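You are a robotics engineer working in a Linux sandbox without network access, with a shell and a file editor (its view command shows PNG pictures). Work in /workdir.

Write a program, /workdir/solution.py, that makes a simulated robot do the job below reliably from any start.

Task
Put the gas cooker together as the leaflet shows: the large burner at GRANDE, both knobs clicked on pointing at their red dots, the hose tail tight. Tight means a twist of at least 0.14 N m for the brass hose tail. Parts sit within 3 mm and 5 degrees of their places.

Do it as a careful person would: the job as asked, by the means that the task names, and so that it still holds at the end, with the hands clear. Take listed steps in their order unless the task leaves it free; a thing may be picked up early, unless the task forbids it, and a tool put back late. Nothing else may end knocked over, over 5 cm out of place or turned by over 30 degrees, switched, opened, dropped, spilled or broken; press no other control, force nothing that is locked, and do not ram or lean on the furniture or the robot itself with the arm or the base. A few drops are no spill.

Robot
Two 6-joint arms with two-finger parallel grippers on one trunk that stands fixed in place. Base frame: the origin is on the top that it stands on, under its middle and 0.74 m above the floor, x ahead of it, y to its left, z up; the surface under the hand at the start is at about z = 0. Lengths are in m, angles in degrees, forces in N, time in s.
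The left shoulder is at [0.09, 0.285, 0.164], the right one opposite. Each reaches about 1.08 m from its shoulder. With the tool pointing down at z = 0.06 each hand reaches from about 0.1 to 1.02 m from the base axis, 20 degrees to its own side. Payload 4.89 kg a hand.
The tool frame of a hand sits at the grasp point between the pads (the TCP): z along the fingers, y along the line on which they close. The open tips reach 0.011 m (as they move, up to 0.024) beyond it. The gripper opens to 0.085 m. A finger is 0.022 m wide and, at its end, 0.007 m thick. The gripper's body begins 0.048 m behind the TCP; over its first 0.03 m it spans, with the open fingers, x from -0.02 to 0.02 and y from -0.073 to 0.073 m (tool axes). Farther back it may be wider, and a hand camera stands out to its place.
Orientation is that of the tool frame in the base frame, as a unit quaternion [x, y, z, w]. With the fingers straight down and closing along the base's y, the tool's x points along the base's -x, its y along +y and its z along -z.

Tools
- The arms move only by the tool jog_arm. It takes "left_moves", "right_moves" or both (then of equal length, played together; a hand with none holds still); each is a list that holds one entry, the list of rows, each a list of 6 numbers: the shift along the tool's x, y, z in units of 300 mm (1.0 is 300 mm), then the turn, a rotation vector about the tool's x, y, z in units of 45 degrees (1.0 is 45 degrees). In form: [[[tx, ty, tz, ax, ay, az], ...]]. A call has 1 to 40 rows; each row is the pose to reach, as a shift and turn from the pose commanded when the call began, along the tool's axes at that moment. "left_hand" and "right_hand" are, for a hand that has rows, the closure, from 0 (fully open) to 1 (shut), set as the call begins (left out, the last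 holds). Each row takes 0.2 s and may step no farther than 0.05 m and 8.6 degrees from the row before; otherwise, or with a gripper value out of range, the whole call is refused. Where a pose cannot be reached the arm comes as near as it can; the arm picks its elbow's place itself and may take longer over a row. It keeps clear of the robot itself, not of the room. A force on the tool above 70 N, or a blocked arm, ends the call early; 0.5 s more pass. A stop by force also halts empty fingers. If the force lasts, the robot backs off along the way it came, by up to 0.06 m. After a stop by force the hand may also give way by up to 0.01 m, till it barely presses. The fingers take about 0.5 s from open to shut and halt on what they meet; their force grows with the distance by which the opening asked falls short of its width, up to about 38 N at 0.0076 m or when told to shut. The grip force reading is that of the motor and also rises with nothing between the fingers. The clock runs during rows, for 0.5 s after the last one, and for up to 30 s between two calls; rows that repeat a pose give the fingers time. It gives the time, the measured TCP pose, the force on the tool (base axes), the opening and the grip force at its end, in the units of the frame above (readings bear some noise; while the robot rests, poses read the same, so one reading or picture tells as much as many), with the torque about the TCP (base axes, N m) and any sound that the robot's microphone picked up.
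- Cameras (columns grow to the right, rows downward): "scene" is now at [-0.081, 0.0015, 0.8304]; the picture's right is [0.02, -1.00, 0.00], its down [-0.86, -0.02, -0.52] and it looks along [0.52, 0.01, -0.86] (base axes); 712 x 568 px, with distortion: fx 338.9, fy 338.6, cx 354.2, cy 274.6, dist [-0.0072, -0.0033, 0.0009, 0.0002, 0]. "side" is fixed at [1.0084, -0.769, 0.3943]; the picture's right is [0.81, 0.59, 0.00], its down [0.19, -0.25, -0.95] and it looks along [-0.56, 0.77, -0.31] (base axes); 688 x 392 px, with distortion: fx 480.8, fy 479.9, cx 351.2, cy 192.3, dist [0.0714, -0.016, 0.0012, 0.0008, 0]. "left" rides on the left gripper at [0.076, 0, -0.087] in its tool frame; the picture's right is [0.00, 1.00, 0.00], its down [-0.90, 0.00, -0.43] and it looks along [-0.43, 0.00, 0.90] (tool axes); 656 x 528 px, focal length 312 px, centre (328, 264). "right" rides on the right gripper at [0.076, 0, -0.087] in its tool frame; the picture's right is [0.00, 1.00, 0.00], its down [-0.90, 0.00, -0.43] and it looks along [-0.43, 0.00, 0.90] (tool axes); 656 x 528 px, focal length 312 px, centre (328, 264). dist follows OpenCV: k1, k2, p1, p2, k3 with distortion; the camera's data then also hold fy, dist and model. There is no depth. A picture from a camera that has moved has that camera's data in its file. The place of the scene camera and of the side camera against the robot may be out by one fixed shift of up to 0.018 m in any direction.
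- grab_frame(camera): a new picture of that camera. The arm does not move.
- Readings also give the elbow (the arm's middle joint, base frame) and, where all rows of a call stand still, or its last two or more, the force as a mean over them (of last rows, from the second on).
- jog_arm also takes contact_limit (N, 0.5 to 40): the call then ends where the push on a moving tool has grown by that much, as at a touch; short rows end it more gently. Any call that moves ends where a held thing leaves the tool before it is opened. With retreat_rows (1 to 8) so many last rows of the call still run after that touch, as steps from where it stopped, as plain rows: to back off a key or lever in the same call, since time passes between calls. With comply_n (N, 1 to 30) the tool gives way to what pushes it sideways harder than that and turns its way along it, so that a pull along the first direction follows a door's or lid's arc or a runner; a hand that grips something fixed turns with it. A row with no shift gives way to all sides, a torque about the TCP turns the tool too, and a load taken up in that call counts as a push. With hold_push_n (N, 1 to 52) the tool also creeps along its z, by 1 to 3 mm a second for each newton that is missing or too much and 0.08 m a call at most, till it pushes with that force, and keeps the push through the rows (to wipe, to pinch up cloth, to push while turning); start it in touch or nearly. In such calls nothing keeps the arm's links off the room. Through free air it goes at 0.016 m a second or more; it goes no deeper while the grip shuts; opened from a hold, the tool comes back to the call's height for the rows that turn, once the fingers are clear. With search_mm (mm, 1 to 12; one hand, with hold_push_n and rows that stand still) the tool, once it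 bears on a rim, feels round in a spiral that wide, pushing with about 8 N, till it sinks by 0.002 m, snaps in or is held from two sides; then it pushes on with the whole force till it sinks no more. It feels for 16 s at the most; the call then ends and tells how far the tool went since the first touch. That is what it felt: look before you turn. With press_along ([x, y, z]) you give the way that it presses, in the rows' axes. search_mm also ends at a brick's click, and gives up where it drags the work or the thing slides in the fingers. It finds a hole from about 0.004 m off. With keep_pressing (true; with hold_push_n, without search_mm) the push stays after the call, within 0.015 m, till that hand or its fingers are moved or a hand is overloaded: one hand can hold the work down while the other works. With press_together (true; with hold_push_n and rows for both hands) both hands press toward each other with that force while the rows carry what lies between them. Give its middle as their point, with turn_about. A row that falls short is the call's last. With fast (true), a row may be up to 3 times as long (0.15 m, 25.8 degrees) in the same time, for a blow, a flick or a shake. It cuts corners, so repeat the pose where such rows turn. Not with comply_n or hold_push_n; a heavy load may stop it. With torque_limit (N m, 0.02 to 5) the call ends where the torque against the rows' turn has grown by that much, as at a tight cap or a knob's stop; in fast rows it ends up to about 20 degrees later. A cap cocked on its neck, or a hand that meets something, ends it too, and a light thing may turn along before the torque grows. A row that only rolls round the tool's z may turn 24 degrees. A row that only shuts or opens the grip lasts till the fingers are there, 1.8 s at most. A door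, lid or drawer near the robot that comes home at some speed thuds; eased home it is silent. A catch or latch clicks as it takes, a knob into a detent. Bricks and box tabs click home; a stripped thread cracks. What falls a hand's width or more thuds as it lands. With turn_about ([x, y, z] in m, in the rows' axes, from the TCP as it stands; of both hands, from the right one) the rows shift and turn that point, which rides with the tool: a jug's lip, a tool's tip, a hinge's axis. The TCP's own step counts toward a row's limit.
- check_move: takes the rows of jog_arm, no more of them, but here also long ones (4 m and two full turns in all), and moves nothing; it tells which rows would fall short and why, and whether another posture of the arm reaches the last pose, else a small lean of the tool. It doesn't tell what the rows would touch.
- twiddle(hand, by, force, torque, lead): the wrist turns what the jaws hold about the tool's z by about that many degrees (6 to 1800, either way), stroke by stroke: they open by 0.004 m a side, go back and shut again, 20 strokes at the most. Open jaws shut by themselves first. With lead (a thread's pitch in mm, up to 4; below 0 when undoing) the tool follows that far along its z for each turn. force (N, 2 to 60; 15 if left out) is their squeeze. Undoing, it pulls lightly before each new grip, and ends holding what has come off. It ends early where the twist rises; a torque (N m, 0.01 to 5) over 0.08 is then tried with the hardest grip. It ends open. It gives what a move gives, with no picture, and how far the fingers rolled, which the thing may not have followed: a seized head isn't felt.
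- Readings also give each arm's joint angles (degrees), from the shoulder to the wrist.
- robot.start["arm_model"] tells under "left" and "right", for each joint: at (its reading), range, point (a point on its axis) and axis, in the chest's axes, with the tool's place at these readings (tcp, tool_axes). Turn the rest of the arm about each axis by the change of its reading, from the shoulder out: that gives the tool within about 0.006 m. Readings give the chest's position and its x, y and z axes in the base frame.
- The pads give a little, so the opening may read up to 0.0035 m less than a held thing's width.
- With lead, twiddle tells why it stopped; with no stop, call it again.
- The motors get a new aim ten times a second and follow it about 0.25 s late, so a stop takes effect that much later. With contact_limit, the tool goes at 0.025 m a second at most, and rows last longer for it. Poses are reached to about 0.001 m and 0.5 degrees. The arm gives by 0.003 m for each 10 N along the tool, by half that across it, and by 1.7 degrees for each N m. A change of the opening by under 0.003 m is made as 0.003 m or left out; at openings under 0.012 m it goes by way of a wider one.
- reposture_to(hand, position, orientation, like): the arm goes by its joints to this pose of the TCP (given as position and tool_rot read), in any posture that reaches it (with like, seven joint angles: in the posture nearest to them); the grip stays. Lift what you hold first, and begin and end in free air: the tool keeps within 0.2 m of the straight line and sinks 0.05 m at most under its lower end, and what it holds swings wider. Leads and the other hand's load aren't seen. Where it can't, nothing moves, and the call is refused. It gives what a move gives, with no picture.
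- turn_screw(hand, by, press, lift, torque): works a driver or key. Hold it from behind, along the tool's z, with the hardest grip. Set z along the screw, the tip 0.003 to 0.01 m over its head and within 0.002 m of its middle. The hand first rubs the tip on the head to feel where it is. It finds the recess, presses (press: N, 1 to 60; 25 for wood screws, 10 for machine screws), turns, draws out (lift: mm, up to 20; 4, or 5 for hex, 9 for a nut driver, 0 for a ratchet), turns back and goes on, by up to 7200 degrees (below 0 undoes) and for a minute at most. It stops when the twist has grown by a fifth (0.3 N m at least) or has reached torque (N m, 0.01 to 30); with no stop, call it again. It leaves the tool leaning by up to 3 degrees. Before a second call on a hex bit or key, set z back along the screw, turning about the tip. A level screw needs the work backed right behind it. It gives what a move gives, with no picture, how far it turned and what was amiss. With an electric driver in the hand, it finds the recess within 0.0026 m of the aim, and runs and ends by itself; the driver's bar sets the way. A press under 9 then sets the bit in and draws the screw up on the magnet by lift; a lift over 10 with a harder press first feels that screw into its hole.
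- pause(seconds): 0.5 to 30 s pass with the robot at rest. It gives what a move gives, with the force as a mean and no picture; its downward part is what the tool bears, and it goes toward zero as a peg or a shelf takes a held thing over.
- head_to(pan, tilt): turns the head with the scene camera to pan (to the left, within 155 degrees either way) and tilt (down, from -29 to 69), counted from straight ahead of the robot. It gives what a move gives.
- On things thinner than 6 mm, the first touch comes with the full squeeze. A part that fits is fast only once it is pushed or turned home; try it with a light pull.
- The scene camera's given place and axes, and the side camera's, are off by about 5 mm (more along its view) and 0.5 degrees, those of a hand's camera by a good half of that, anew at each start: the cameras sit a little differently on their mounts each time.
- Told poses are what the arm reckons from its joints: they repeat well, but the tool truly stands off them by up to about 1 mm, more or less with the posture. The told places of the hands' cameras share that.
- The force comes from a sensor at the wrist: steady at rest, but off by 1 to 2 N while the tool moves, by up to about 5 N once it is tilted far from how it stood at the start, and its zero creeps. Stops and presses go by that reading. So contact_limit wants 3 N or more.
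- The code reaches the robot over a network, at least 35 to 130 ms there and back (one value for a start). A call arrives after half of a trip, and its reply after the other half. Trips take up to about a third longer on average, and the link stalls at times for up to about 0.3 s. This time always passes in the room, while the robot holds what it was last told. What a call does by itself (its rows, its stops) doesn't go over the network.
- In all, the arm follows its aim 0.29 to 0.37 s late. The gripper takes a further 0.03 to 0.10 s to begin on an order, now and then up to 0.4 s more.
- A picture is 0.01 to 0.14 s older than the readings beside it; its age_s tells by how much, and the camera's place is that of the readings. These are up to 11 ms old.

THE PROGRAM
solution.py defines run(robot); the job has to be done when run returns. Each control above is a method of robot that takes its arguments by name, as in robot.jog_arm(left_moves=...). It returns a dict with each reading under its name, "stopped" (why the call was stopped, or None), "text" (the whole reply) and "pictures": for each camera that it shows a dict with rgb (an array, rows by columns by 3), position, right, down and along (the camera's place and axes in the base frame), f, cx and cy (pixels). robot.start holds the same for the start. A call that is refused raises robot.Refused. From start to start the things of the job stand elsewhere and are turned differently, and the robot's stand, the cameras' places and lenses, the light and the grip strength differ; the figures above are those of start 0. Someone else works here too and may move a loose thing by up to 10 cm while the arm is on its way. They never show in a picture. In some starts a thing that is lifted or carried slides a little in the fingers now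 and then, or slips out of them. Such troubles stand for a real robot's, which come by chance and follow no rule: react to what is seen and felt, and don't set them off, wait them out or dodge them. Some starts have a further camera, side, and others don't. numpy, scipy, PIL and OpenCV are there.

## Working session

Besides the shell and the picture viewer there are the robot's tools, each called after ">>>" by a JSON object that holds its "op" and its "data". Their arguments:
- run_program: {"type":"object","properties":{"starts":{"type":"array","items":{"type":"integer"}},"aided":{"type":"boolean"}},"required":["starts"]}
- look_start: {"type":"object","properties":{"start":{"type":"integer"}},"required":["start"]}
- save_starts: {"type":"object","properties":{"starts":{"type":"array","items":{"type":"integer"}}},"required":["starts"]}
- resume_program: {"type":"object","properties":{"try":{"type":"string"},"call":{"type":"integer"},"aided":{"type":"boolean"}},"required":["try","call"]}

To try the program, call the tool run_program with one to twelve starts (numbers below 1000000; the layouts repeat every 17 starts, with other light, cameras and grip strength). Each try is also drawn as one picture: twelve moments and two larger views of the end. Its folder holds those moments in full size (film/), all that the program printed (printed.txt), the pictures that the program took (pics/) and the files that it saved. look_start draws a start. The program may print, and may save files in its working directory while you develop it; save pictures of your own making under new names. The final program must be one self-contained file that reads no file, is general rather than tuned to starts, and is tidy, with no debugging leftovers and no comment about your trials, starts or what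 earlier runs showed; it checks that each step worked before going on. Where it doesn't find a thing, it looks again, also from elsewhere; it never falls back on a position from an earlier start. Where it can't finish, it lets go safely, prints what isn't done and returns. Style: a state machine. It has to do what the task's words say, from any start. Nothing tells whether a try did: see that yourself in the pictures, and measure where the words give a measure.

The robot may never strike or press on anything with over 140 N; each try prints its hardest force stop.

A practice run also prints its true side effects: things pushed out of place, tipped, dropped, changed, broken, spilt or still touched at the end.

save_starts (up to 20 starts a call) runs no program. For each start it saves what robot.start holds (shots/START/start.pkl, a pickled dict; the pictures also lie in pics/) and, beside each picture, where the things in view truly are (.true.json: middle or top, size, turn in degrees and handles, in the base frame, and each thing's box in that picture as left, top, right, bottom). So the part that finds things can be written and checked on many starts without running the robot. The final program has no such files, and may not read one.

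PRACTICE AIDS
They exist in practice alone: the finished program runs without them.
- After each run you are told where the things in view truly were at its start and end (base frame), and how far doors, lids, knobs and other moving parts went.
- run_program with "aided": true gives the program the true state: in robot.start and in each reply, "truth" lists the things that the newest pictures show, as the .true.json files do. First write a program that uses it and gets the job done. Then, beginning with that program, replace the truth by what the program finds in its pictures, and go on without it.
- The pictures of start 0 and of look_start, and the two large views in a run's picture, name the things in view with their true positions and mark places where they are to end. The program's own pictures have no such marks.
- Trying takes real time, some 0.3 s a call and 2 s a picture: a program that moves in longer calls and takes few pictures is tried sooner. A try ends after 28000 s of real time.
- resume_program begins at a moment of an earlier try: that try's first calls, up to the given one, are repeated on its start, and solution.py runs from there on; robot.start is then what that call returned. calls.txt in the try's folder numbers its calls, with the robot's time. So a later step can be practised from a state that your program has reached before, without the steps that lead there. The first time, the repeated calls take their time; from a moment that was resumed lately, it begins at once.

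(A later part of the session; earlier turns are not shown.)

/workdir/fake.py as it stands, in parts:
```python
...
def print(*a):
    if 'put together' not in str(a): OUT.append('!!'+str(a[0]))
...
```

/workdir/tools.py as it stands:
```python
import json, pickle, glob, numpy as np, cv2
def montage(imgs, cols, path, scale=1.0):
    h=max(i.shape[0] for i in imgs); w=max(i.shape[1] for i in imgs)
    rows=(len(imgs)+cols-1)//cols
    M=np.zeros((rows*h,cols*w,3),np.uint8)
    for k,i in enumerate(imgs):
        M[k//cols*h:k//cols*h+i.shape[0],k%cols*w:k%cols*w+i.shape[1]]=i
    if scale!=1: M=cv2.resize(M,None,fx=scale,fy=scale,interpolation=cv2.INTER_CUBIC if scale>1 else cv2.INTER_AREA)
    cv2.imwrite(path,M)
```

```bash
cd /workdir; cat src/7_motion.py; cat devwrap.py build.sh summ.py
```

```text
# ---------------------------------------------------------------- moving among the things

CAMERA_IN_TOOL = np.array([76.0, 0.0, -87.0])
APPROACH_HEIGHT = 45.0
CRUISE_HEIGHTS = (110, 140, 170, 210, 260, 320, 400, 500)
BULGES = [np.zeros(6)] + [size * joint for size in (12, -12, 25, -25) for joint in np.eye(6)[:5]]
LEAFLET_OPENING = 34.0
GRIP_LIMIT = 50.0  # the highest cost at which a grip is still tried
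JOINT_WEIGHTS = np.array([1.0, 1.0, 1.0, 2.0, 2.0, 1.0])


def above(tool, height):
    """A pose of the tool drawn upward by a height, along its pads."""
    up = np.array([0, 0, 1]) - tool[2, 1] * tool[:3, 1]
    return shift(*(height * up / max(norm(up), 0.1))) @ tool


def toppling(part, tilt):
    """The cost of letting a part go at a tilt; it is at its highest where the part won't fall upright."""
    return min(12 * (max(tilt, 0) / (35 if part.shape is TAIL else 70)) ** 3, 22)


class Pilot:
    """Plans and makes the moves of one hand at a time, while the other one rests."""

    def __init__(self, link, scene):
        self.scene = scene
        self.hands = {name: Hand(link, name) for name in ("right", "left")}
        self.hand = self.hands["right"]
        self.load = None  # the part in the fingers
        self.hold = None  # its pose in the tool's frame

    def other(self, hand):
        return self.hands["left" if hand.name == "right" else "right"]

    def use(self, hand):
        """Sends the other hand to rest and goes on with this one."""
        self.hand = self.other(hand)
        if apart(self.hand.tool, self.hand.rest) > 20:
            self.travel(self.hand.rest, FULL_OPENING)
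        self.hand = hand

    def risk(self, tool, opening, without=None, spare=5.0):
        """The cost of a pose of the tool for coming near to things; endless where it can't be reached."""
        posture = self.hand.posture(tool, spare)
        if posture is None:
            return np.inf
        pads, rest = (carried(tool, skin) for skin in gripper_skin(round(opening)))
        arm, gaps = self.hand.body(posture), self.scene.gaps(np.r_[pads, rest], without)
        return (crowding(gaps[:len(pads)], PAD_MARGIN) + crowding(gaps[len(pads):], BODY_MARGIN)
                + crowding(self.scene.gaps(arm[:, :3], without, reach=80) - arm[:, 3], BODY_MARGIN)
                + self.own_risk(arm, np.r_[pads[::4], rest])
                + sum(100 for barred in self.hand.barred if norm(posture - barred) < 12))

    def own_risk(self, arm, gripper):
        """The cost of an arm's coming near to the other one, and of its gripper's coming near to itself."""
        other, gripper = self.other(self.hand), np.pad(gripper, ((0, 0), (0, 1)))
        shoulder = np.r_[self.hand.column, arm[:ELBOW_BALL]]
        return (crowding(clearance(arm, other_body(other, tuple(other.tool.ravel().round(1)))), ARM_MARGIN)
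                + crowding(clearance(np.r_[gripper, arm[TOOL_BALL:]], shoulder) - 27, 10)
                + crowding(clearance(gripper, arm[ELBOW_BALL:WRIST_BALL]) - 12, 8))

    def effort(self, tool):
        """How far the joints are from a pose of the tool, in degrees."""
        here, there = self.hand.posture(self.hand.tool, spare=-5), self.hand.posture(tool)
        return np.inf if there is None else norm((there - here) * JOINT_WEIGHTS)

    def raised(self, pose, height):
        """The pose lifted to a height, and drawn in toward the shoulder as far as the arm's reach requires."""
        if height <= pose[2, 3]:
            return pose
        inward = (self.hand.shoulder - pose[:3, 3])[:2]
        poses = (shift(*(share * inward), height - pose[2, 3]) @ pose for share in np.arange(0, 0.3, 0.02))
        return next((high for high in poses if self.hand.posture(high, spare=0) is not None), pose)

    def route(self, start, goal, height, bulge):
        """The poses of the three legs of a way: straight up to a height, across by the joints, straight down."""
        top, over = self.raised(start, height), self.raised(goal, height)
        first, last = self.hand.posture(top, spare=-5), self.hand.posture(over, spare=0)
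        if first is None or last is None:
            raise NoWay("a pose is out of reach")
        share = np.linspace(0, 1, int((norm(last - first) + 3 * norm(bulge)) / 0.6) + 2)[1:, None]
        across = first + share * (last - first) + np.sin(np.pi * share) * bulge
        return line(start, top), [self.hand.tool_at(posture) for posture in across], line(over, goal)

    def passing_risk(self, tool, opening):
        """The cost of passing through a pose of the tool, with what it holds."""
        risk = self.risk(tool, opening, self.load, spare=-5)
        if self.load:
            load = carried(tool @ self.hold, self.load.shape.hull)
            risk += crowding(self.scene.gaps(load, self.load), BODY_MARGIN + 4)
        return risk + crowding(self.scene.gaps(carried(tool, np.array([[0, 0, 20.0]])), self.load), 15) / 2

    def find_way(self, start, goal, opening):
        """The legs of a free way from pose to pose, as low and as little bowed as will do; None if there is none."""
        at_ends = max(min(self.passing_risk(start, opening), 1000), min(self.passing_risk(goal, opening), 30))

        def risk(way, bound):
            up, across, down = self.route(start, goal, *way)
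            worst = 0
            for pose in across[::-3] + up[3::3] + down[:-3:3]:
                if worst < bound:
                    worst = max(worst, self.passing_risk(pose, opening) - at_ends / 2)
            return worst

        heights = [0] + [height for height in CRUISE_HEIGHTS if height > min(start[2, 3], goal[2, 3])]
        ways = [(height / 200 + norm(bulge) / 8, (height, bulge)) for height in heights for bulge in BULGES]
        cost, way = cheapest(ways, risk, at_ends / 2 + 16)
        return way and self.route(start, goal, *way)

    def travel(self, goal, opening=None):
        """Goes to a pose by a free way, if need be by way of the pose of rest."""
        hand, widest = self.hand, max(self.hand.opening, opening or 0)
        for stops in ([goal], [hand.rest, goal]) * 2:
            ways = [self.find_way(start, end, widest) for start, end in itertools.pairwise([hand.tool, *stops])]
            if all(ways) and all(self.take_way(*way, opening) for way in ways):
                hand.settle(goal, tolerance=2.5)
                return
        raise NoWay("there is no free way to a pose")

    def take_way(self, up, across, down, opening):
        """Follows the legs of a way. Where the arm falls short, it comes back and tells so."""
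        hand, path = self.hand, [self.hand.tool, *up, *across, *down]
        try:
            hand.follow(up)
            hand.follow(across, opening)
            hand.follow(down, stride=20)
        except NoWay:
            reached = np.argmin([norm(step_between(hand.tool, pose)) for pose in path])
            hand.barred.append(hand.posture(path[reached], spare=-5))
            hand.follow(path[:max(reached, 1)][::-1], stride=20)
            return False
        return True

    def look_at(self, point, distance, slant=0.0, yaws=range(0, 360, 30)):
        """Takes a picture of a point, as nearly from a distance and at a slant to the vertical as the things allow."""
        def risk(tool, _):
            hidden = self.scene.gaps(np.linspace(carried(tool, CAMERA_IN_TOOL), point, 30)[:22]).min() < 5
            return 10 * hidden + 2.5 * self.risk(shift(z=-12) @ tool, FULL_OPENING, self.load)

        options = []
        for yaw, tilt, farther in itertools.product(yaws, (-14, -2, 11, 24, 37), (0, 50, 120)):
            attitude = turn(z=yaw) @ DOWN @ turn(y=tilt)
            sight = carried(turn(y=-11), np.array([0, 0, distance + farther]))
            tool = shift(*(point - carried(attitude, CAMERA_IN_TOOL + sight))) @ attitude
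            options.append((((11 - tilt - slant) / 12) ** 2 + farther / 8 + self.effort(tool) / 100, tool))
        _, tool = cheapest(options, risk, 40)
        if tool is None:
            raise NoWay("there is no pose to look from")
        self.travel(tool, None if self.load else FULL_OPENING)
        return self.hand.look()

    def choose_setting(self, part, hold, opening):
        """The cost and the pose of the tool for setting a part, held so, into its place."""
        seat = self.scene.seat_of(part)
        goals = [seat @ turn(z=yaw) @ inv(hold) for yaw in range(0, 360, part.shape.period or 30)]

        def risk(goal, _):
            return (self.risk(goal, opening, part) + self.risk(shift(z=part.entry + APPROACH_HEIGHT) @ goal, opening, part)
                    + 3 * (self.hand.posture(goal, spare=100 if part.shape is TAIL else 15) is None))

        return cheapest([(self.effort(goal) / 150, goal) for goal in goals], risk)

    def taking_risk(self, part, grip, haste, bound):
        """The cost of coming down on a part with a grip and closing on it."""
        tool = part.pose @ grip.pose
        cost = self.effort(tool) * haste + sum(12 for failed in part.failed_grips if norm(step_between(failed, tool)) < 25)
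        for lift, opening, without in ((0, grip.opening, None), (0, grip.width, part),
                                       (APPROACH_HEIGHT / 3, grip.opening, None), (APPROACH_HEIGHT, grip.opening, None)):
            if cost < bound:
                cost += self.risk(above(tool, lift), opening, without) * (1 if lift == 0 else 0.5)
        return cost

    def choose_grip(self, part, haste):
        """The grip that keeps best clear of things, both where the part lies and where it goes; None if there is none."""
        def risk(grip, bound):
            cost = self.taking_risk(part, grip, haste, bound)
            return cost + (self.choose_setting(part, inv(grip.pose), grip.width + 9)[0] if cost < bound else 0)

        _, grip = cheapest([(grip.cost, grip) for grip in part.grips], risk, GRIP_LIMIT)
        return grip or self.choose_turning_grip(part, haste)

    def choose_turning_grip(self, part, haste):
        """A grip for a part that can't be taken as it is set: one with which it can be laid down better."""
        spots, releases, options = self.scene.free_spots(part), {}, []
        for (width, pinch), lean, aside, depth, gap in itertools.product(
                part.pinches, range(-180, 180, 15), (0, 5, -5, 9, -9), (7, 3), (16, 9)):
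            pose = pinch @ turn(y=lean) @ shift(aside, 0, depth - tip_reach(width))
            slant = tilt_of(part.pose @ pose @ DOWN)
            if slant < 78:
                cost = (slant / 30) ** 2 + abs(aside) / 3 + (depth < 7) + 2 * (gap < 16)
                options.append((cost + toppling(part, abs(lean) - 75),
                                (Grip(pose, width, width + gap, 0, turning=True), (lean, width, aside, depth))))

        def risk(option, bound):
            grip, kind = option
            cost = self.taking_risk(part, grip, haste, bound)
            if cost >= bound:
                return cost
            if kind not in releases:
                release_cost, goal = self.choose_release(part, inv(grip.pose), grip.width + 10, spots)
                releases[kind] = np.inf if goal is None else release_cost - toppling(part, abs(kind[0]) - 75)
            return cost + releases[kind]

        _, option = cheapest(options, risk, GRIP_LIMIT + 10)
        return option and option[0]

    def choose_release(self, part, hold, opening, spots):
        """The cost and the pose of the tool for letting a part go on a free spot, as nearly upright as can be."""
        options = []
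        for lean, yaw in itertools.product(range(-90, 91, 10), range(0, 360, 30)):
            attitude = turn(z=yaw) @ DOWN @ turn(y=lean)
            x, y, _ = carried(attitude @ hold, part.shape.middle)
            lowest = carried(attitude @ hold, part.shape.hull)[:, 2].min()
            cost = toppling(part, tilt_of(attitude @ hold)) + (lean / 60) ** 2
            options += [(cost + fall / 4 + rank / 4, shift(*(spot - (x, y, lowest - fall))) @ attitude)
                        for (rank, spot), fall in itertools.product(enumerate(spots), (0, 6, 14))]
        return cheapest(options, lambda tool, _: self.effort(tool) / 100 + self.risk(tool, opening, part, spare=12), 40)

    def choose_leaflet_grip(self, slide):
        """The hand, and the pose of its tool, for taking the leaflet by its upper edge and sliding it along y."""
        def risk(option, _):
            self.hand, tool = option
            poses = tool @ shift(z=-APPROACH_HEIGHT), tool, shift(y=slide) @ tool, shift(y=slide) @ tool @ shift(z=-APPROACH_HEIGHT)
            return sum(self.risk(pose, LEAFLET_OPENING, leaflet) for pose in poses)

        leaflet, working = self.scene.leaflet, self.hand
        options = []
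        for hand, along, slant, half_turn in itertools.product(self.hands.values(), range(0, 191, 10), (0, 15, -15, 30), (0, 180)):
            edge = leaflet.pose @ BOARD @ shift(BOARD_LENGTH - 12, along * hand.side, 1.5)
            tool = edge @ turn(z=slant * hand.side) @ turn(y=-90) @ turn(z=90 + half_turn) @ shift(z=-12)
            options.append((along / 100 + abs(slant) / 10, (hand, tool)))
        _, option = cheapest(options, risk, 30)
        self.hand = working
        if option is None:
            raise Trouble("there is no way to take the leaflet")
        return option


class Reach:
    """How an arm's upper links could stand when it holds a part at some pose."""

    def __init__(self, hand, part, pose):
        self.costs, bodies = [], []
        for grip in part.grips:
            posture = hand.posture(pose @ grip.pose) if grip.typical else None
            if posture is not None and hand.posture(shift(z=90) @ pose @ grip.pose) is not None:
                self.costs.append(grip.cost)
                bodies.append(hand.body(posture)[:ELBOW_BALL])
        self.balls = np.reshape(bodies, (-1, ELBOW_BALL, 4))

    def hindrance(self, leaflet):
        """A cost for how much the leaflet would be in the arm's way."""
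        gaps = leaflet.distance(self.balls[..., :3]) - self.balls[..., 3]
        return min((cost + crowding(gap, BODY_MARGIN) for cost, gap in zip(self.costs, gaps)), default=1000)


class Errand:
    """The fetching of one part: which hand can do it with the leaflet at a given pose."""

    def __init__(self, pilot, part):
        seat = pilot.scene.cooker.pose @ part.seat
        self.reaches = {hand: (Reach(hand, part, levelled(part.pose)), Reach(hand, part, seat)) for hand in pilot.hands.values()}
        self.middle = (part.pose[1, 3] + seat[1, 3]) / 2

    def best_way(self, leaflet):
        """The cost, the hand that takes the part, and whether it must pass it to the other one."""
        costs = {hand: [reach.hindrance(leaflet) for reach in reaches] for hand, reaches in self.reaches.items()}
        ways = []
        for taker, setter in itertools.product(costs, repeat=2):
            crossing = max(0, -taker.side * self.middle / 45)
            ways.append((costs[taker][0] + costs[setter][1] + crossing + 8 * (taker is not setter), taker, taker is not setter))
        return min(ways, key=lambda way: way[0])


@functools.lru_cache(maxsize=4)
def other_body(hand, tool):
    posture = hand.posture(hand.tool, spare=-5)
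    return np.r_[hand.body(posture), [[*hand.tool[:3, 3], 60]]]


def cheapest(options, further_cost, limit=np.inf):
    """The (cost, option) with the least cost under a limit, once further_cost(option, bound) is added to each."""
    best = limit, None
    for cost, option in sorted(options, key=lambda entry: entry[0]):
        if cost >= best[0] - 0.3:
            break
        total = cost + further_cost(option, best[0] - cost)
        if total < best[0]:
            best = total, option
    return best



# ---- development wrapper
import pickle, time
np.set_printoptions(precision=1, suppress=True, linewidth=200)
def _show(T): return "None" if T is None else f"({T[0,3]:.1f},{T[1,3]:.1f},{T[2,3]:.1f}) y{yaw_of(T):.1f} t{tilt_of(T):.1f}"
_LOG=open('log.txt','w'); _N=[0]; _SH=[]; _T0=time.process_time()
def _log(*a): print(*a,file=_LOG,flush=True)
_call=Link.call
def _c(self,control,**a):
    _N[0]+=1
    try: r=_call(self,control,**a)
    except Trouble as t: _log('   REFUSED',t); raise
    h='left' if 'left_moves' in a or a.get('hand')=='left' else 'right'
    extra={k:v for k,v in a.items() if not k.endswith('_moves') and k not in('press_along','hand')}
    ex=[l for l in r['text'].split('\n') if not l.startswith(('left_','right_','chest','head pan','t:','left joints','right joints','hardest','stops so'))]
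    _log(f"   #{_N[0]} t{r['t']:.0f} {control[:3]} {h[0]} n{len(a.get(h+'_moves',[[]])[0])}",{k:round(v,2) for k,v in extra.items()} or '',np.array(r[h+'_position'])*1000,'F',r[h+'_force'],'Tz',r[h+'_wrist_torque'][2],'w',round(r[h+'_width']*1000,1),'pan',r[h+'_joint angles'][0],'j7',r[h+'_joint angles'][6],ex or '')
    return r
Link.call=_c
_look=Hand.look
def _l(self):
    _N[0]+=1; v=_look(self); _SH.append(dict(n=_N[0],hand=self.name,told=v.told,tool=v.tool,opening=self.opening,mount=self.camera.mount,white=self.camera.white,focal=v.focal,middle=v.middle,state=_ST[0],png=cv2.imencode('.png',np.uint8(v.image))[1],things=[(getattr(t,'name',''),t.pose) for t in _A[0].scene.known()]))
    _log(f"   #{_N[0]} look {len(_SH)-1}"); return v
Hand.look=_l
_bf=best_fit
def best_fit(guesses,views,slack,others,spans,axes=None):
    first=guesses[0].pose if guesses else None
    s,b=_bf(guesses,views,slack,others,spans,axes)
    if b is not None and not _Q[0] and (_ST[0].split()[0]!='SURVEY' or b.shape in(COOKER,LEAFLET,TRAY)): _log(f"     fit {'cooker' if b.shape is COOKER else ''} {s:.2f} v{len(views)}",_show(b.pose),'moved',step_between(first,b.pose) if axes is None else ('in axes',step_between(axes,b.pose@inv(first)@axes)))
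    return s,b
_cg=Pilot.choose_grip
def _g(self,part,haste):
    t=time.process_time(); g=_cg(self,part,haste)
    if g: _log(f"     grip {'TURNING' if g.turning else ''} risk {self.taking_risk(part,g,0,99):.1f} slant {tilt_of(part.pose@g.pose@DOWN):.0f} own {g.cost:.1f} lean {tilt_of(g.pose@DOWN):.0f} yaw {yaw_of(part.pose@g.pose@DOWN):.0f} open {g.opening:.0f} cpu {time.process_time()-t:.1f}")
    return g
Pilot.choose_grip=_g
_ST=['']; _A=[None]; _Q=[0]
def _quiet(name):
    f=getattr(Scene,name)
    def g(self,part,*a):
        _Q[0]=1; r=f(self,part,*a); _Q[0]=0; _log('     ',name,round(float(r),2),_show(part.pose)); return r
    setattr(Scene,name,g)
_quiet('measure'); _quiet('find_tumbled'); _quiet('sight')
def _wrap(name):
    f=getattr(Assembly,name)
    def g(self):
        _ST[0]=name.upper()+' '+(self.part.name if self.part else ''); _log(_ST[0],f'cpu {time.process_time()-_T0:.0f}')
        try: r=f(self)
        except Trouble as t: _log('  TROUBLE',t); raise
        if name=='survey':
            for t in self.scene.known(): _log('  ',getattr(t,'name',''),_show(t.pose))
            for h in self.pilot.hands.values(): _log('  mount',np.round(step_between(np.eye(4),h.camera.mount),2).tolist(),h.camera.white)
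        if name=='inspect': _log('  inspected',[(p.name.split()[-1],np.round(self.scene.misfit(p),1).tolist()) for p in self.scene.parts if p.fitted])
        if name in('check','set','click','screw'): _log('  misfit',self.scene.misfit(self.part))
        return r
    setattr(Assembly,name,g)
for _s in State:
    if _s is not State.END: _wrap(_s.name.lower())
def run(robot):
    a=_A[0]=Assembly(robot)
    DEVHOOK(a)
    try: a.run()
    finally:
        pickle.dump(_SH,open('views.pkl','wb')); _log('END cpu',time.process_time()-_T0,[l for l in a.link.reading['text'].split('\n') if l.startswith(('hardest','stops so'))])
        for p in a.scene.parts:
            if p.fitted: _log('  final',p.name,a.scene.misfit(p))
def DEVHOOK(a): pass
#!/bin/bash
# usage: build.sh [final | hookfile]
cd /workdir
cat src/[0-9]_*.py | cat -s | python3 -c "
import sys,re
s=sys.stdin.read()
s=re.sub(r'\n+(?=(def |class |@|# -----))', '\n\n\n', s)
s=re.sub(r'(\n@[^\n]*)\n+', r'\1\n', s)
s=re.sub(r'(\n# -----[^\n]*)\n+', r'\1\n\n', s)
s=re.sub(r'(\n(?:    [^\n]*))\n\n(?=[A-Z_]+(?:, [A-Z_]+)* = )', r'\1\n\n\n', s)
sys.stdout.write(s.rstrip()+'\n')" > solution.py
if [ "$1" != final ]; then cat devwrap.py >> solution.py; [ -n "$1" ] && cat "$1" >> solution.py; fi
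python3 -m py_compile solution.py && wc -l solution.py
import sys,glob,re
for d in sorted(glob.glob(f'/workdir/runs/{sys.argv[1]}_start*'),key=lambda s:int(s.split('start')[-1])):
    try: L=open(d+'/log.txt').read().split('\n')
    except FileNotFoundError: print(d,'no log'); continue
    k=int(d.split('start')[-1]); st=''; out=[]
    for i,l in enumerate(L):
        if l[:1].isupper(): st=' '.join(l.split()[:-2]).replace('the ','').replace("burner's ",'').replace('burner ','')
        if 'TROUBLE' in l or 'REFUSED' in l: out.append(f'\n    {i+1} {st}: {l.strip()[8:90]}')
        if re.search('thud|crack|scrape|clatter|blocked',l): out.append(f'\n    {i+1} {st}: {l[l.find("[\'"):][:120]}')
        m=re.search(r"in axes', array\(\[(.*?)\]",l)
    fin=[[float(x) for x in l[l.find('[')+1:-1].split()] for l in L if l.startswith('  final')]
    t=[l.split()[1] for l in L if l.startswith('   #') and ' t' in l][-1]
    print(k,f'(L{k%17})',t,len(fin),[round(max(abs(f[j]) for f in fin),1) for j in range(4)] if fin else '',''.join(out))
```

```bash
cd /workdir; ls runs/027_start112/pics | head -60; ls runs/027_start112/pics | wc -l; du -sh runs/027_start112; df -h . | tail -1; sed -n 40,50p runs/027_start112/calls.txt
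```

```text
000_left.json
000_left.png
000_right.json
000_right.png
000_scene.json
000_scene.png
000_side.json
000_side.png
003_right.json
003_right.png
006_right.json
006_right.png
009_right.json
009_right.png
011_right.json
011_right.png
014_right.json
014_right.png
016_right.json
016_right.png
019_right.json
019_right.png
023_left.json
023_left.png
026_left.json
026_left.png
028_left.json
028_left.png
031_left.json
031_left.png
033_left.json
033_left.png
036_left.json
036_left.png
040_left.json
040_left.png
043_left.json
043_left.png
046_left.json
046_left.png
049_left.json
049_left.png
053_right.json
053_right.png
057_left.json
057_left.png
060_left.json
060_left.png
062_left.json
062_left.png
065_left.json
065_left.png
067_left.json
067_left.png
070_left.json
070_left.png
072_left.json
072_left.png
075_left.json
075_left.png
12988
3.5G	runs/027_start112
/dev/vda        252G  7.3G   74G   9% /
40 87.4 s grab_frame
41 97.8 s jog_arm
42 101.7 s jog_arm
43 101.8 s grab_frame
44 104.9 s jog_arm
45 105.0 s grab_frame
46 109.4 s jog_arm
47 109.5 s grab_frame
48 112.5 s jog_arm
49 112.6 s grab_frame
50 117.0 s jog_arm
```

View /workdir/runs/027_start112/pics/057_left.png

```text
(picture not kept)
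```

```bash
cd /workdir; python3 summ.py 027; cat dev.py ed.py
```

```text
105 (L3) t806 13 [1.3, 0.7, 1.3, 0.2] 
    145 TAKE small drip dish: the fingers met something
    333 CARRY small flame ring: stopped in row 1 (left hand): the held thing left the tool; the commanded pose is 
110 (L8) t1093 13 [1.2, 0.7, 1.0, 0.5] 
    322 CARRY small flame ring: stopped in row 3 (left hand): the held thing left the tool; the commanded pose is 
    397 TAKE small cap: stopped in row 4 (left hand): the held thing left the tool; the commanded pose is 
    623 FIND small knob: it is not where it was seen
112 (L10) t24924 0  
113 (L11) t614 13 [0.9, 0.4, 1.7, 0.5] 
114 (L12) t695 13 [0.6, 0.7, 1.7, 0.7] 
115 (L13) t643 13 [1.0, 0.7, 2.2, 0.7] 
116 (L14) t725 13 [1.7, 1.2, 1.1, 0.5] 
    294 APPROACH small flame ring: it has been moved
117 (L15) t614 13 [0.8, 0.8, 2.2, 1.3] 
118 (L16) t652 13 [1.2, 0.7, 1.5, 1.0] 
119 (L0) t714 13 [0.9, 0.8, 1.1, 0.4] 
    117 CHECK small cap: it does not sit in its place
import glob, pickle, json, time
exec(''.join(open(f).read() for f in sorted(glob.glob('/workdir/src/[0-9]_*.py'))))
from tools import montage
np.set_printoptions(precision=2,suppress=True,linewidth=200)
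def toolpose(r,h):
    T=shift(*np.multiply(r[h+'_position'],1000)); T[:3,:3]=Rotation.from_quat(r[h+'_tool_rot']).as_matrix(); return T
def mkview(s,cams):
    h=s['hand']; return View(s['pic'],cams[h],toolpose(s['read'],h),s['read'][h+'_width']*1000)
def show(T): return f"({T[0,3]:.1f},{T[1,3]:.1f},{T[2,3]:.1f}) yaw {yaw_of(T):.1f} tilt {tilt_of(T):.1f}"
def overlay(v,things,P=None,half=None,size=380,others=(),gamma=0.7,draw=True):
    if P is None: P=carried(things[0].pose,things[0].shape.edges[:,:3].mean(0))
    u=v.pixels(carried(inv(v.pose),np.array(P,float)))
    if half is None: half=np.abs(v.pixels(carried(inv(v.pose)@things[0].pose,things[0].shape.edges[:,:3]))-u).max()*1.15
    sc=size/2/half; M=np.array([[sc,0,(half-u[0])*sc],[0,sc,(half-u[1])*sc]],float)
    im=cv2.warpAffine(np.uint8(255*(v.image[:,:,::-1]/255)**gamma),M,(size,size),flags=cv2.INTER_CUBIC)
    for t in things if draw else ():
        E=carried(t.pose,t.shape.edges[:,:3]); E=E[v.sees(E,t,others)]
        for q in v.pixels(carried(inv(v.pose),E)): cv2.circle(im,tuple(np.round((M@np.r_[q,1])*16).astype(int).tolist()),14,(0,0,255),-1,cv2.LINE_AA,4)
    return im
def truth(k):
    out={}
    for f in glob.glob(f'/workdir/shots/{k%17}/pics/*.true.json'):
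        for t in json.load(open(f))['things']: out[(t['name'],tuple(t['centre']))]=t
    return list(out.values())
def loadviews(run):
    out=[]
    for s in pickle.load(open(glob.glob(f'/workdir/runs/{run}/views.pkl')[0],'rb')):
        v=View.__new__(View); v.camera=Camera(s['mount'],s['white']); v.tool=s['tool']; v.gripper=Thing(Shape(gripper_boxes(s['opening'])),s['tool'])
        v.image=cv2.imdecode(s['png'],1).astype(np.float32); v.focal=s['focal']; v.middle=s['middle']; v.told=s['told']; v.maps={}; v.rec=s; v.opening=s['opening']; out.append(v)
    return out
SHAPES={p.name:p.shape for p in Scene().parts}
def thingsof(v):
    un=[ROOM.shape,COOKER,LEAFLET,TRAY,TRAY]; out={}
    for i,(n,T) in enumerate(v.rec['things']):
        if n: out[n]=Thing(SHAPES[n],T)
        else: out[['trunk','cooker','leaflet','trayR','trayL'][i]]=Thing(un[i],T)
    return out
def full(v,things=(),gamma=0.7):
    im=np.uint8(255*(v.image[:,:,::-1]/255)**gamma).copy()
    for t in things:
        E=carried(t.pose,t.shape.edges[:,:3]); E=E[v.sees(E,t,things)]
        for q in v.pixels(carried(inv(v.pose),E)): cv2.circle(im,tuple(np.round(q*16).astype(int).tolist()),12,(0,0,255),-1,cv2.LINE_AA,4)
    return im
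def rep(f,*pairs):
    f='/workdir/src/'+f if not f.startswith('/') else f; s=open(f).read()
    for a,b in zip(pairs[::2],pairs[1::2]):
        assert s.count(a)==1,(s.count(a),a)
        s=s.replace(a,b)
    open(f,'w').write(s)
def method(f,name,text,indent='    '):
    """replace the def called name (to the next def/class/comment at the same or lower indent)"""
    import re
    f='/workdir/src/'+f; s=open(f).read()
    m=re.search(rf'^{indent}def {name}\(.*?(?=^{indent}(?:def |@|# --)|^(?:def |class |@|# --|[A-Z])|\Z)',s,re.S|re.M); assert m,name
    s=s[:m.start()]+(text.strip('\n')+('\n\n' if indent else '\n\n\n') if text else '')+s[m.end():]
    open(f,'w').write(s)
```

```bash
cd /workdir; python3 -c "
import cv2,numpy as np
im=cv2.imread('runs/027_start112/pics/057_left.png')[:,:,::-1]
for p in [(432,420),(430,435),(440,412),(455,408),(445,452),(460,455),(475,440)]:
    print(p, im[p[1]-1:p[1]+2,p[0]-1:p[0]+2].reshape(-1,3).mean(0).round())
print(im[150:160,60:70].reshape(-1,3).mean(0))
"; cat src/2_shapes.py | sed -n 1,133p; mkdir -p keep; cp runs/027_start112/pics/05[37]_* runs/027_start112/pics/060* keep/; rm -rf runs/027_start112/pics; sed -n 130,150p runs/027_start105/log.txt | cut -c1-220; sed -n 100,135p runs/027_start119/log.txt | cut -c1-220
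```

```text
(432, 420) [225. 213. 128.]
(430, 435) [222. 208. 122.]
(440, 412) [201. 192. 130.]
(455, 408) [223. 221. 161.]
(445, 452) [223. 225. 167.]
(460, 455) [224. 225. 201.]
(475, 440) [221. 222. 199.]
[218.36 211.88 200.58]

# ---------------------------------------------------------------- the things of the job

PLATE_TOP = 66.0
TRAY_FLOOR = 4.0
GRANDE, CHICO = -1, 1  # the side of the cooker's x on which each burner lies
SOCKET = {side: (88.0 * side, 26.0) for side in (GRANDE, CHICO)}
SPINDLE = {side: (45.0 * side, -82.0) for side in (GRANDE, CHICO)}
RED_DOT = {side: (45.0 * side, -59.1) for side in (GRANDE, CHICO)}
INLET = (130.0, 134.0)
BOARD = shift(z=3) @ turn(y=-120)  # the leaflet's board: x runs up its slope, z into it
BOARD_LENGTH = 302.0
QUARTERS = [turn(z=angle) for angle in (45, 135, 225, 315)]


def cooker_shape():
    solids = [Box((-180, 180), (-110, 110), (0, 59.5)), Box((-174, 174), (-104, 104), (0, PLATE_TOP)),
              Box((125, 135), (110, 139), (30, 60)),
              Lathe([(0, 60), (9.5, 60), (9.5, 67.4), (6, 68), (6, 76), (4.9, 78), (0, 78)], INLET)]
    edges = [circle(9.45, 67.4, INLET, 1.5), circle(6, 76, INLET, 1.5), circle(4.9, 78, INLET, 1.5)]
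    for side, bore in ((GRANDE, 13.95), (CHICO, 10.95)):
        solids.append(Lathe([(bore - 1.55, 60), (19, 60), (19, 73.2), (18.3, 74), (bore, 74),
                             (bore - 1.55, 72.3)], SOCKET[side]))
        solids.append(Lathe([(0, 60), (3, 60), (3, 77.9), (2, 79.3), (0, 79.3)], SPINDLE[side]))
        edges += [circle(19, 73.2, SOCKET[side]), circle(bore, 74, SOCKET[side]),
                  circle(bore - 1.55, 72.3, SOCKET[side]), circle(2.93, 66.4, SOCKET[side]),
                  circle(2.86, 66.2, RED_DOT[side]), circle(2.94, 77.9, SPINDLE[side])]
    spots = [("white", list(itertools.product((-165, -110, 0, 110, 165), (-95, -45, 95), [PLATE_TOP]))),
             ("brass", dots(6.5, 68, 6, INLET))]
    return Shape(solids, edges, spots, period=360, outline=frame((-180, 180), (-110, 110), 59.7, spacing=7, corner=14))


def tray_shape():
    solids = [Box((-165, 165), (-115, 115), (0, TRAY_FLOOR))]
    for side in (-1, 1):
        solids += [Box((-165, 165), (111 * side, 115 * side), (0, 13)),
                   Box((161 * side, 165 * side), (-115, 115), (0, 13))]
    spots = [("teal", frame((-155, 155), (-105, 105), TRAY_FLOOR, spacing=45)[:, :3])]
    return Shape(solids, [frame((-165, 165), (-115, 115), 12, spacing=7, corner=12)], spots, period=180)


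def leaflet_shape():
    """The leaning board on its stand, facing along x, with the origin under the middle of its lower edge."""
    solids = [Box((0, BOARD_LENGTH), (-210, 210), (0, 3), BOARD), Box((-193, 0), (-210, 210), (0, 3))]
    outline = frame((0, BOARD_LENGTH), (-211, 211), 0, spacing=8)
    margin = frame((3, BOARD_LENGTH - 3), (-207, 207), 0, spacing=30)[:, :3]
    return Shape(solids, [moved(BOARD, outline)], [("white", carried(BOARD, margin))], period=360)


def dish_shape():
    outline = [(19.7, 0), (49, 0), (52, 3), (52, 12), (49, 12), (49, 5), (46, 2), (19.7, 2)]
    edges = [circle(52.05, 11.9), circle(48.95, 11.9), circle(45.85, 2), circle(19.7, 1.8), circle(49, 0, spacing=6)]
    return Shape([Lathe(outline)], edges, [("steel", np.vstack([dots(r, z) for r in (27, 42) for z in (0, 2)]))])


def head_shape(r):
    outline = [(0, 0), (r * 0.45, 0), (r * 0.45, 7), (r, 12), (r, 23), (r - 4, 23), (r - 5, 22), (r - 5, 16), (0, 16)]
    edges = [circle(r, 23), circle(r - 4, 23), circle(r - 5.1, 21.9), circle(r, 11.8), circle(r * 0.45, 0)]
    spots = np.r_[dots(r - 2.5, 23), dots(r - 8, 19), dots(r - 3, 11), dots(r * 0.45, 3)]
    return Shape([Lathe(outline)], edges, [("steel", spots)], outline=flanks(r, (13, 22), 4))


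def ring_shape(r):
    outline = [(r - 10, 0), (r - 5.5, 0), (r - 5.5, 6), (r, 6), (r, 14.2), (r - 1, 15), (r - 9, 15),
               (r - 10.1, 13.6)]
    edges = [circle(r, 14.2), circle(r - 9, 15), circle(r - 10.1, 13.6), circle(r, 6.1), circle(r - 5.5, 0), circle(r - 10, 0)]
    return Shape([Lathe(outline)], edges, [("brass", np.r_[dots(r - 4.5, 15, 12), dots(r - 2.5, 6), dots(r - 7.5, 0)])])


def cap_shape(r):
    outline = [(0, 0), (r - 12, 0), (r - 12, 6), (r, 6), (r, 12.2), (r * 0.6, 13.4), (0, 14)]
    edges = [circle(r, 12.25), circle(r, 5.85), circle(r - 12, 0)]
    spots = np.r_[dots(r - 4, 13, 12), dots(r * 0.4, 14, 6), dots(r - 4, 6, 12), dots(r * 0.3, 0, 6)]
    return Shape([Lathe(outline)], edges, [("black", spots)], outline=np.r_[flanks(r, (6, 12), 2), flanks(r - 12, (0, 6), 2)])


def support_shape():
    """The pan support, turned as it stands on the cooker: its arms lie on the diagonals."""
    solids = [Lathe([(53.5, 0), (60, 0), (60, 7), (53.5, 7)])]
    edges = [circle(59.6, 6.8), circle(53.55, 6.6), circle(60, 0), circle(53.45, 1.5)]
    spots = [dots(56.7, 7, 16), dots(56.7, 0, 16)]
    for quarter in QUARTERS:
        solids += [Box((54, 63), (-2.5, 2.5), (0, 46), quarter), Box((30, 70), (-2.3, 2.3), (45, 53), quarter)]
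        edges += [moved(quarter, segment((32, y, z), (68, y, z))) for y in (-2.5, 2.5) for z in (45.2, 52.8)]
        spots += [carried(quarter, segment((32, 0, z), (68, 0, z), 9)[:, :3]) for z in (45, 53)]
    return Shape(solids, edges, [("black", np.vstack(spots))], period=90)


def knob_shape():
    """The knob, with its white mark toward +y."""
    solids = [Lathe([(0, 0), (16, 0), (16, 7), (7, 10), (0, 10)]), Box((-6, 6), (-15, 15), (0, 21))]
    edges = [circle(16, 7.05), circle(15.9, 0.3), frame((-5.95, 5.95), (-15, 15), 21, 2, corner=1.5),
             frame((-1.5, 1.5), (2.7, 14.6), 22.05, 1.5), circle(3.6, 0)]
    edges += [segment((x, y, 11), (x, y, 20)) for x in (-5.8, 5.8) for y in (-14.8, 14.8)]
    spots = [("black", np.r_[dots(11, 9, 2), [(0, -5, 22), (0, -10, 22)], dots(11, 0, 6), dots(6, 16, 2)]),
             ("bright", [(0, y, 22) for y in (5, 8, 11)])]
    return Shape(solids, edges, spots, period=360, outline=flanks(16, (1, 6)))


def tail_shape():
    outline = [(0, 0), (11.4, 0), (11.3, 12.4), (4.5, 16), (4.8, 32), (4, 37.5), (0, 37.5)]
    edges = [circle(11.4, 0, spacing=2), circle(11.2, 12.45, spacing=2), circle(4.05, 37.5, spacing=1),
             circle(2.43, 37.6, spacing=1), circle(6, 0)]
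    spots = np.r_[dots(8, 14.5), dots(3.3, 37.5, 4), dots(11.4, 6), dots(4.6, 22, 6), dots(4.8, 31, 6)]
    sides = np.r_[flanks(11.3, (1, 12)), flanks(4.5, (19, 35))]
    return Shape([Lathe(outline)], edges, [("brass", spots)], outline=sides, clarity=0.6)


COOKER, TRAY, LEAFLET = cooker_shape(), tray_shape(), leaflet_shape()
DISH, SUPPORT, KNOB, TAIL = dish_shape(), support_shape(), knob_shape(), tail_shape()
BURNER_RADIUS = {GRANDE: 27, CHICO: 20}
HEAD = {side: head_shape(r) for side, r in BURNER_RADIUS.items()}
RING = {side: ring_shape(r) for side, r in BURNER_RADIUS.items()}
CAP = {side: cap_shape(r + 1) for side, r in BURNER_RADIUS.items()}
# The robot's trunk, and with a margin the wall and its key cabinet behind the right shoulder.
ROOM = Thing(Shape([Box((-130, 40), (-45, 45), (0, 950)), Box((-600, -135), (-900, -495), (0, 1200)),
                    Box((-600, -175), (-900, -425), (640, 1200))], [segment((0, 0, 0), (0, 0, 1500), 100)]), np.eye(4))


def tip_reach(opening):
    """How far the finger tips stand out beyond the tool's origin."""
    return np.sqrt(56.8 ** 2 - (37 - (85 - opening) / 2) ** 2) - 32.8


def gripper_boxes(opening):
    """Pads first, then the fingers' links and the palm, in the tool's frame."""
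    tip, half = tip_reach(opening), opening / 2
    fingers = [Box((-x, x), ((half + inner) * side, (half + outer) * side), (tip - back, tip - front))
               for x, inner, outer, back, front in ((11, 0, 7.5, 38, 0), (17, 2, 15, 60, 34), (14, 15, 32, 60, 45))
               for side in (-1, 1)]
    return fingers + [Box((-20, 20), (-43 - 0.36 * opening, 43 + 0.36 * opening), (-100, tip - 58))]


      sight 1.0 (557.0,339.8,3.6) y-0.0 t1.4
     fit  0.83 v1 (500.6,197.6,4.2) y-0.2 t6.5 moved [-0.2 -0.9  0.3 -2.7  0.5 -0.2]
     fit  0.82 v1 (604.8,219.5,3.3) y110.1 t0.1 moved [ 0.  -0.1  0.  -0.1  0.4 -0.1]
     fit  0.79 v1 (627.1,277.3,3.4) y-0.1 t0.1 moved [-0.3 -0.1  0.2  0.1  0.1 -0.1]
APPROACH the small burner's drip dish cpu 40
     grip  risk 0.1 slant 1 own 0.0 lean 0 yaw -0 open 20 cpu 0.3
   #74 t165 jog l n3 {'left_hand': 0.76} [555.7 291.2  79.1] F [0.4, -0.1, 0.7] Tz -0.01 w 20.5 pan -0.8 j7 -1.1 
   #75 look 25
      sight 1.0 (557.0,339.8,3.6) y-0.0 t0.1
      measure 1.0 (557.0,339.8,3.6) y-0.0 t0.2
     grip  risk 0.1 slant 0 own 0.0 lean 0 yaw -0 open 20 cpu 0.0
TAKE the small burner's drip dish cpu 42
   #76 t168 jog l n2 {'left_hand': 0.76} [557.3 289.9  72.7] F [0.1, 0.2, 0.2] Tz 0.01 w 20.5 pan -0.7 j7 -0.4 
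   #77 t170 jog l n9 {'contact_limit': 5} [556.7 289.9  40.2] F [0.7, 0.4, 1.7] Tz 0.0 w 20.5 pan -0.4 j7 -0.2 ["stopped in row 9 (left hand): the force on the tool changed by as much as was asked; the commanded pose now
   #78 t171 jog l n2 {'contact_limit': 5} [556.7 289.9  40.2] F [0.0, 0.2, 1.4] Tz 0.0 w 20.5 pan -0.4 j7 -0.2 ["stopped in row 2 (left hand): the force on the tool changed by as much as was asked; the commanded pose now
  TROUBLE the fingers met something
RECOVER the small burner's drip dish cpu 42
   #79 t173 jog l n7  [556.9 289.9  84.8] F [0.2, 0.0, -0.2] Tz -0.01 w 20.5 pan -0.4 j7 -0.2 
NEXT the small burner's drip dish cpu 42
FIND the small burner's drip dish cpu 42
   #80 t175 jog l n3 {'left_hand': 0.0} [615.1 339.7 113.5] F [-0.3, -0.7, -0.3] Tz -0.02 w 85.3 pan -5.1 j7 -5.4 
RELEASE the small burner cap cpu 25
   #54 t106 jog l n3 {'left_hand': 0.39} [456.4 -30.3  92.2] F [0.2, -1.2, -0.5] Tz -0.03 w 52.4 pan 34.3 j7 6.8 
   #55 t108 jog l n7  [456.7 -30.1 137.6] F [0.0, -0.9, -0.8] Tz -0.04 w 52.4 pan 34.3 j7 6.8 
CHECK the small burner cap cpu 25
   #56 t109 jog l n3 {'left_hand': 0.0} [456.8 -30.1 137.5] F [0.4, -1.1, -0.9] Tz -0.02 w 85.3 pan 34.2 j7 7.2 
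   #57 look 21
     fit cooker 0.73 v1 (519.3,-21.8,0.0) y93.5 t0.0 moved [-0.1  0.   0.   0.   0.   0. ]
     fit  0.92 v1 (446.3,-23.5,65.1) y-26.7 t1.1 moved [-3.6  1.5  0.2 -0.8 -0.5 -0. ]
   #58 t112 jog l n8 {'left_hand': 0.0} [509.2  29.5 416.1] F [0.0, -0.9, -1.0] Tz -0.02 w 85.3 pan 26.0 j7 25.5 
   #59 look 22
     fit cooker 0.66 v1 (519.3,-21.9,0.0) y93.5 t0.0 moved [ 2.1  0.6  0.  -0.   0.  -0.2]
   #60 t115 jog l n7 {'left_hand': 0.0} [483.3 -36.2 170.9] F [-0.2, 0.0, 0.0] Tz 0.01 w 85.3 pan 35.0 j7 19.9 
   #61 look 23
   #62 t118 jog l n9 {'left_hand': 0.0} [474.3  -1.  170.5] F [-0.3, -0.3, -0.5] Tz 0.0 w 85.3 pan 33.1 j7 78.4 
   #63 look 24
     fit cooker 0.68 v2 (519.0,-21.7,0.0) y93.5 t0.0 moved [ 0.2  0.3  0.   0.  -0.  -0. ]
     fit  0.90 v2 (446.0,-23.3,66.0) y-26.7 t0.6 moved [-0.3  0.1  0.9  0.4  0.4  0. ]
  TROUBLE it does not sit in its place
RECOVER the small burner cap cpu 26
NEXT the small burner cap cpu 26
SLIDE the large burner's drip dish cpu 27
   #64 t126 jog l n21 {'left_hand': 0.6} [114.7 106.1 302.9] F [-0.8, 0.7, -0.3] Tz -0.03 w 34.4 pan 76.6 j7 -21.2 
   #65 t127 jog l n2  [115.9 104.8 303. ] F [-0.9, 0.5, 0.0] Tz -0.02 w 34.4 pan 76.4 j7 -21.4 
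   #66 t130 jog l n10 {'contact_limit': 5} [136.9 103.5 263.5] F [-1.1, 0.9, 0.0] Tz -0.05 w 34.4 pan 72.6 j7 -25.6 
   #67 t132 jog l n3 {'left_hand': 1.0} [136.9 103.5 263.9] F [-1.0, 0.9, 1.6] Tz 0.0 w 2.7 pan 72.6 j7 -25.6 
   #68 t134 jog l n6 {'contact_limit': 15} [137.1 132.4 263.8] F [-2.4, -0.3, 0.3] Tz -0.02 w 2.7 pan 70.5 j7 -28.1 
   #69 t135 jog l n3 {'left_hand': 0.6} [137.1 132.4 263.8] F [-1.1, 0.1, 0.0] Tz 0.02 w 34.0 pan 70.5 j7 -28.1 
   #70 t137 jog l n5  [114.4 135.  302.2] F [-1.0, 0.8, -0.3] Tz -0.05 w 34.0 pan 75.4 j7 -22.7 
   #71 t142 jog l n16 {'left_hand': 0.0} [432.3  -0.2 394.1] F [0.4, -2.4, -0.6] Tz -0.16 w 85.3 pan 27.5 j7 22.7 
   #72 look 25
     fit  0.97 v1 (274.2,-11.3,0.1) y-5.5 t0.1 moved [-0.3  4.6  0.1  0.   0.1  0.5]
NEXT the large burner's drip dish cpu 30
   #73 t145 jog l n9 {'left_hand': 0.0} [330.4 249.9 600.3] F [-0.2, -0.5, -0.2] Tz 0.0 w 85.3 pan 7.3 j7 7.2 
FIND the large burner's drip dish cpu 30
   #74 t149 jog r n16 {'right_hand': 0.0} [ 632.  -388.5  112.4] F [0.3, 0.6, -0.8] Tz 0.01 w 85.3 pan -9.5 j7 -9.5 
   #75 look 26
```

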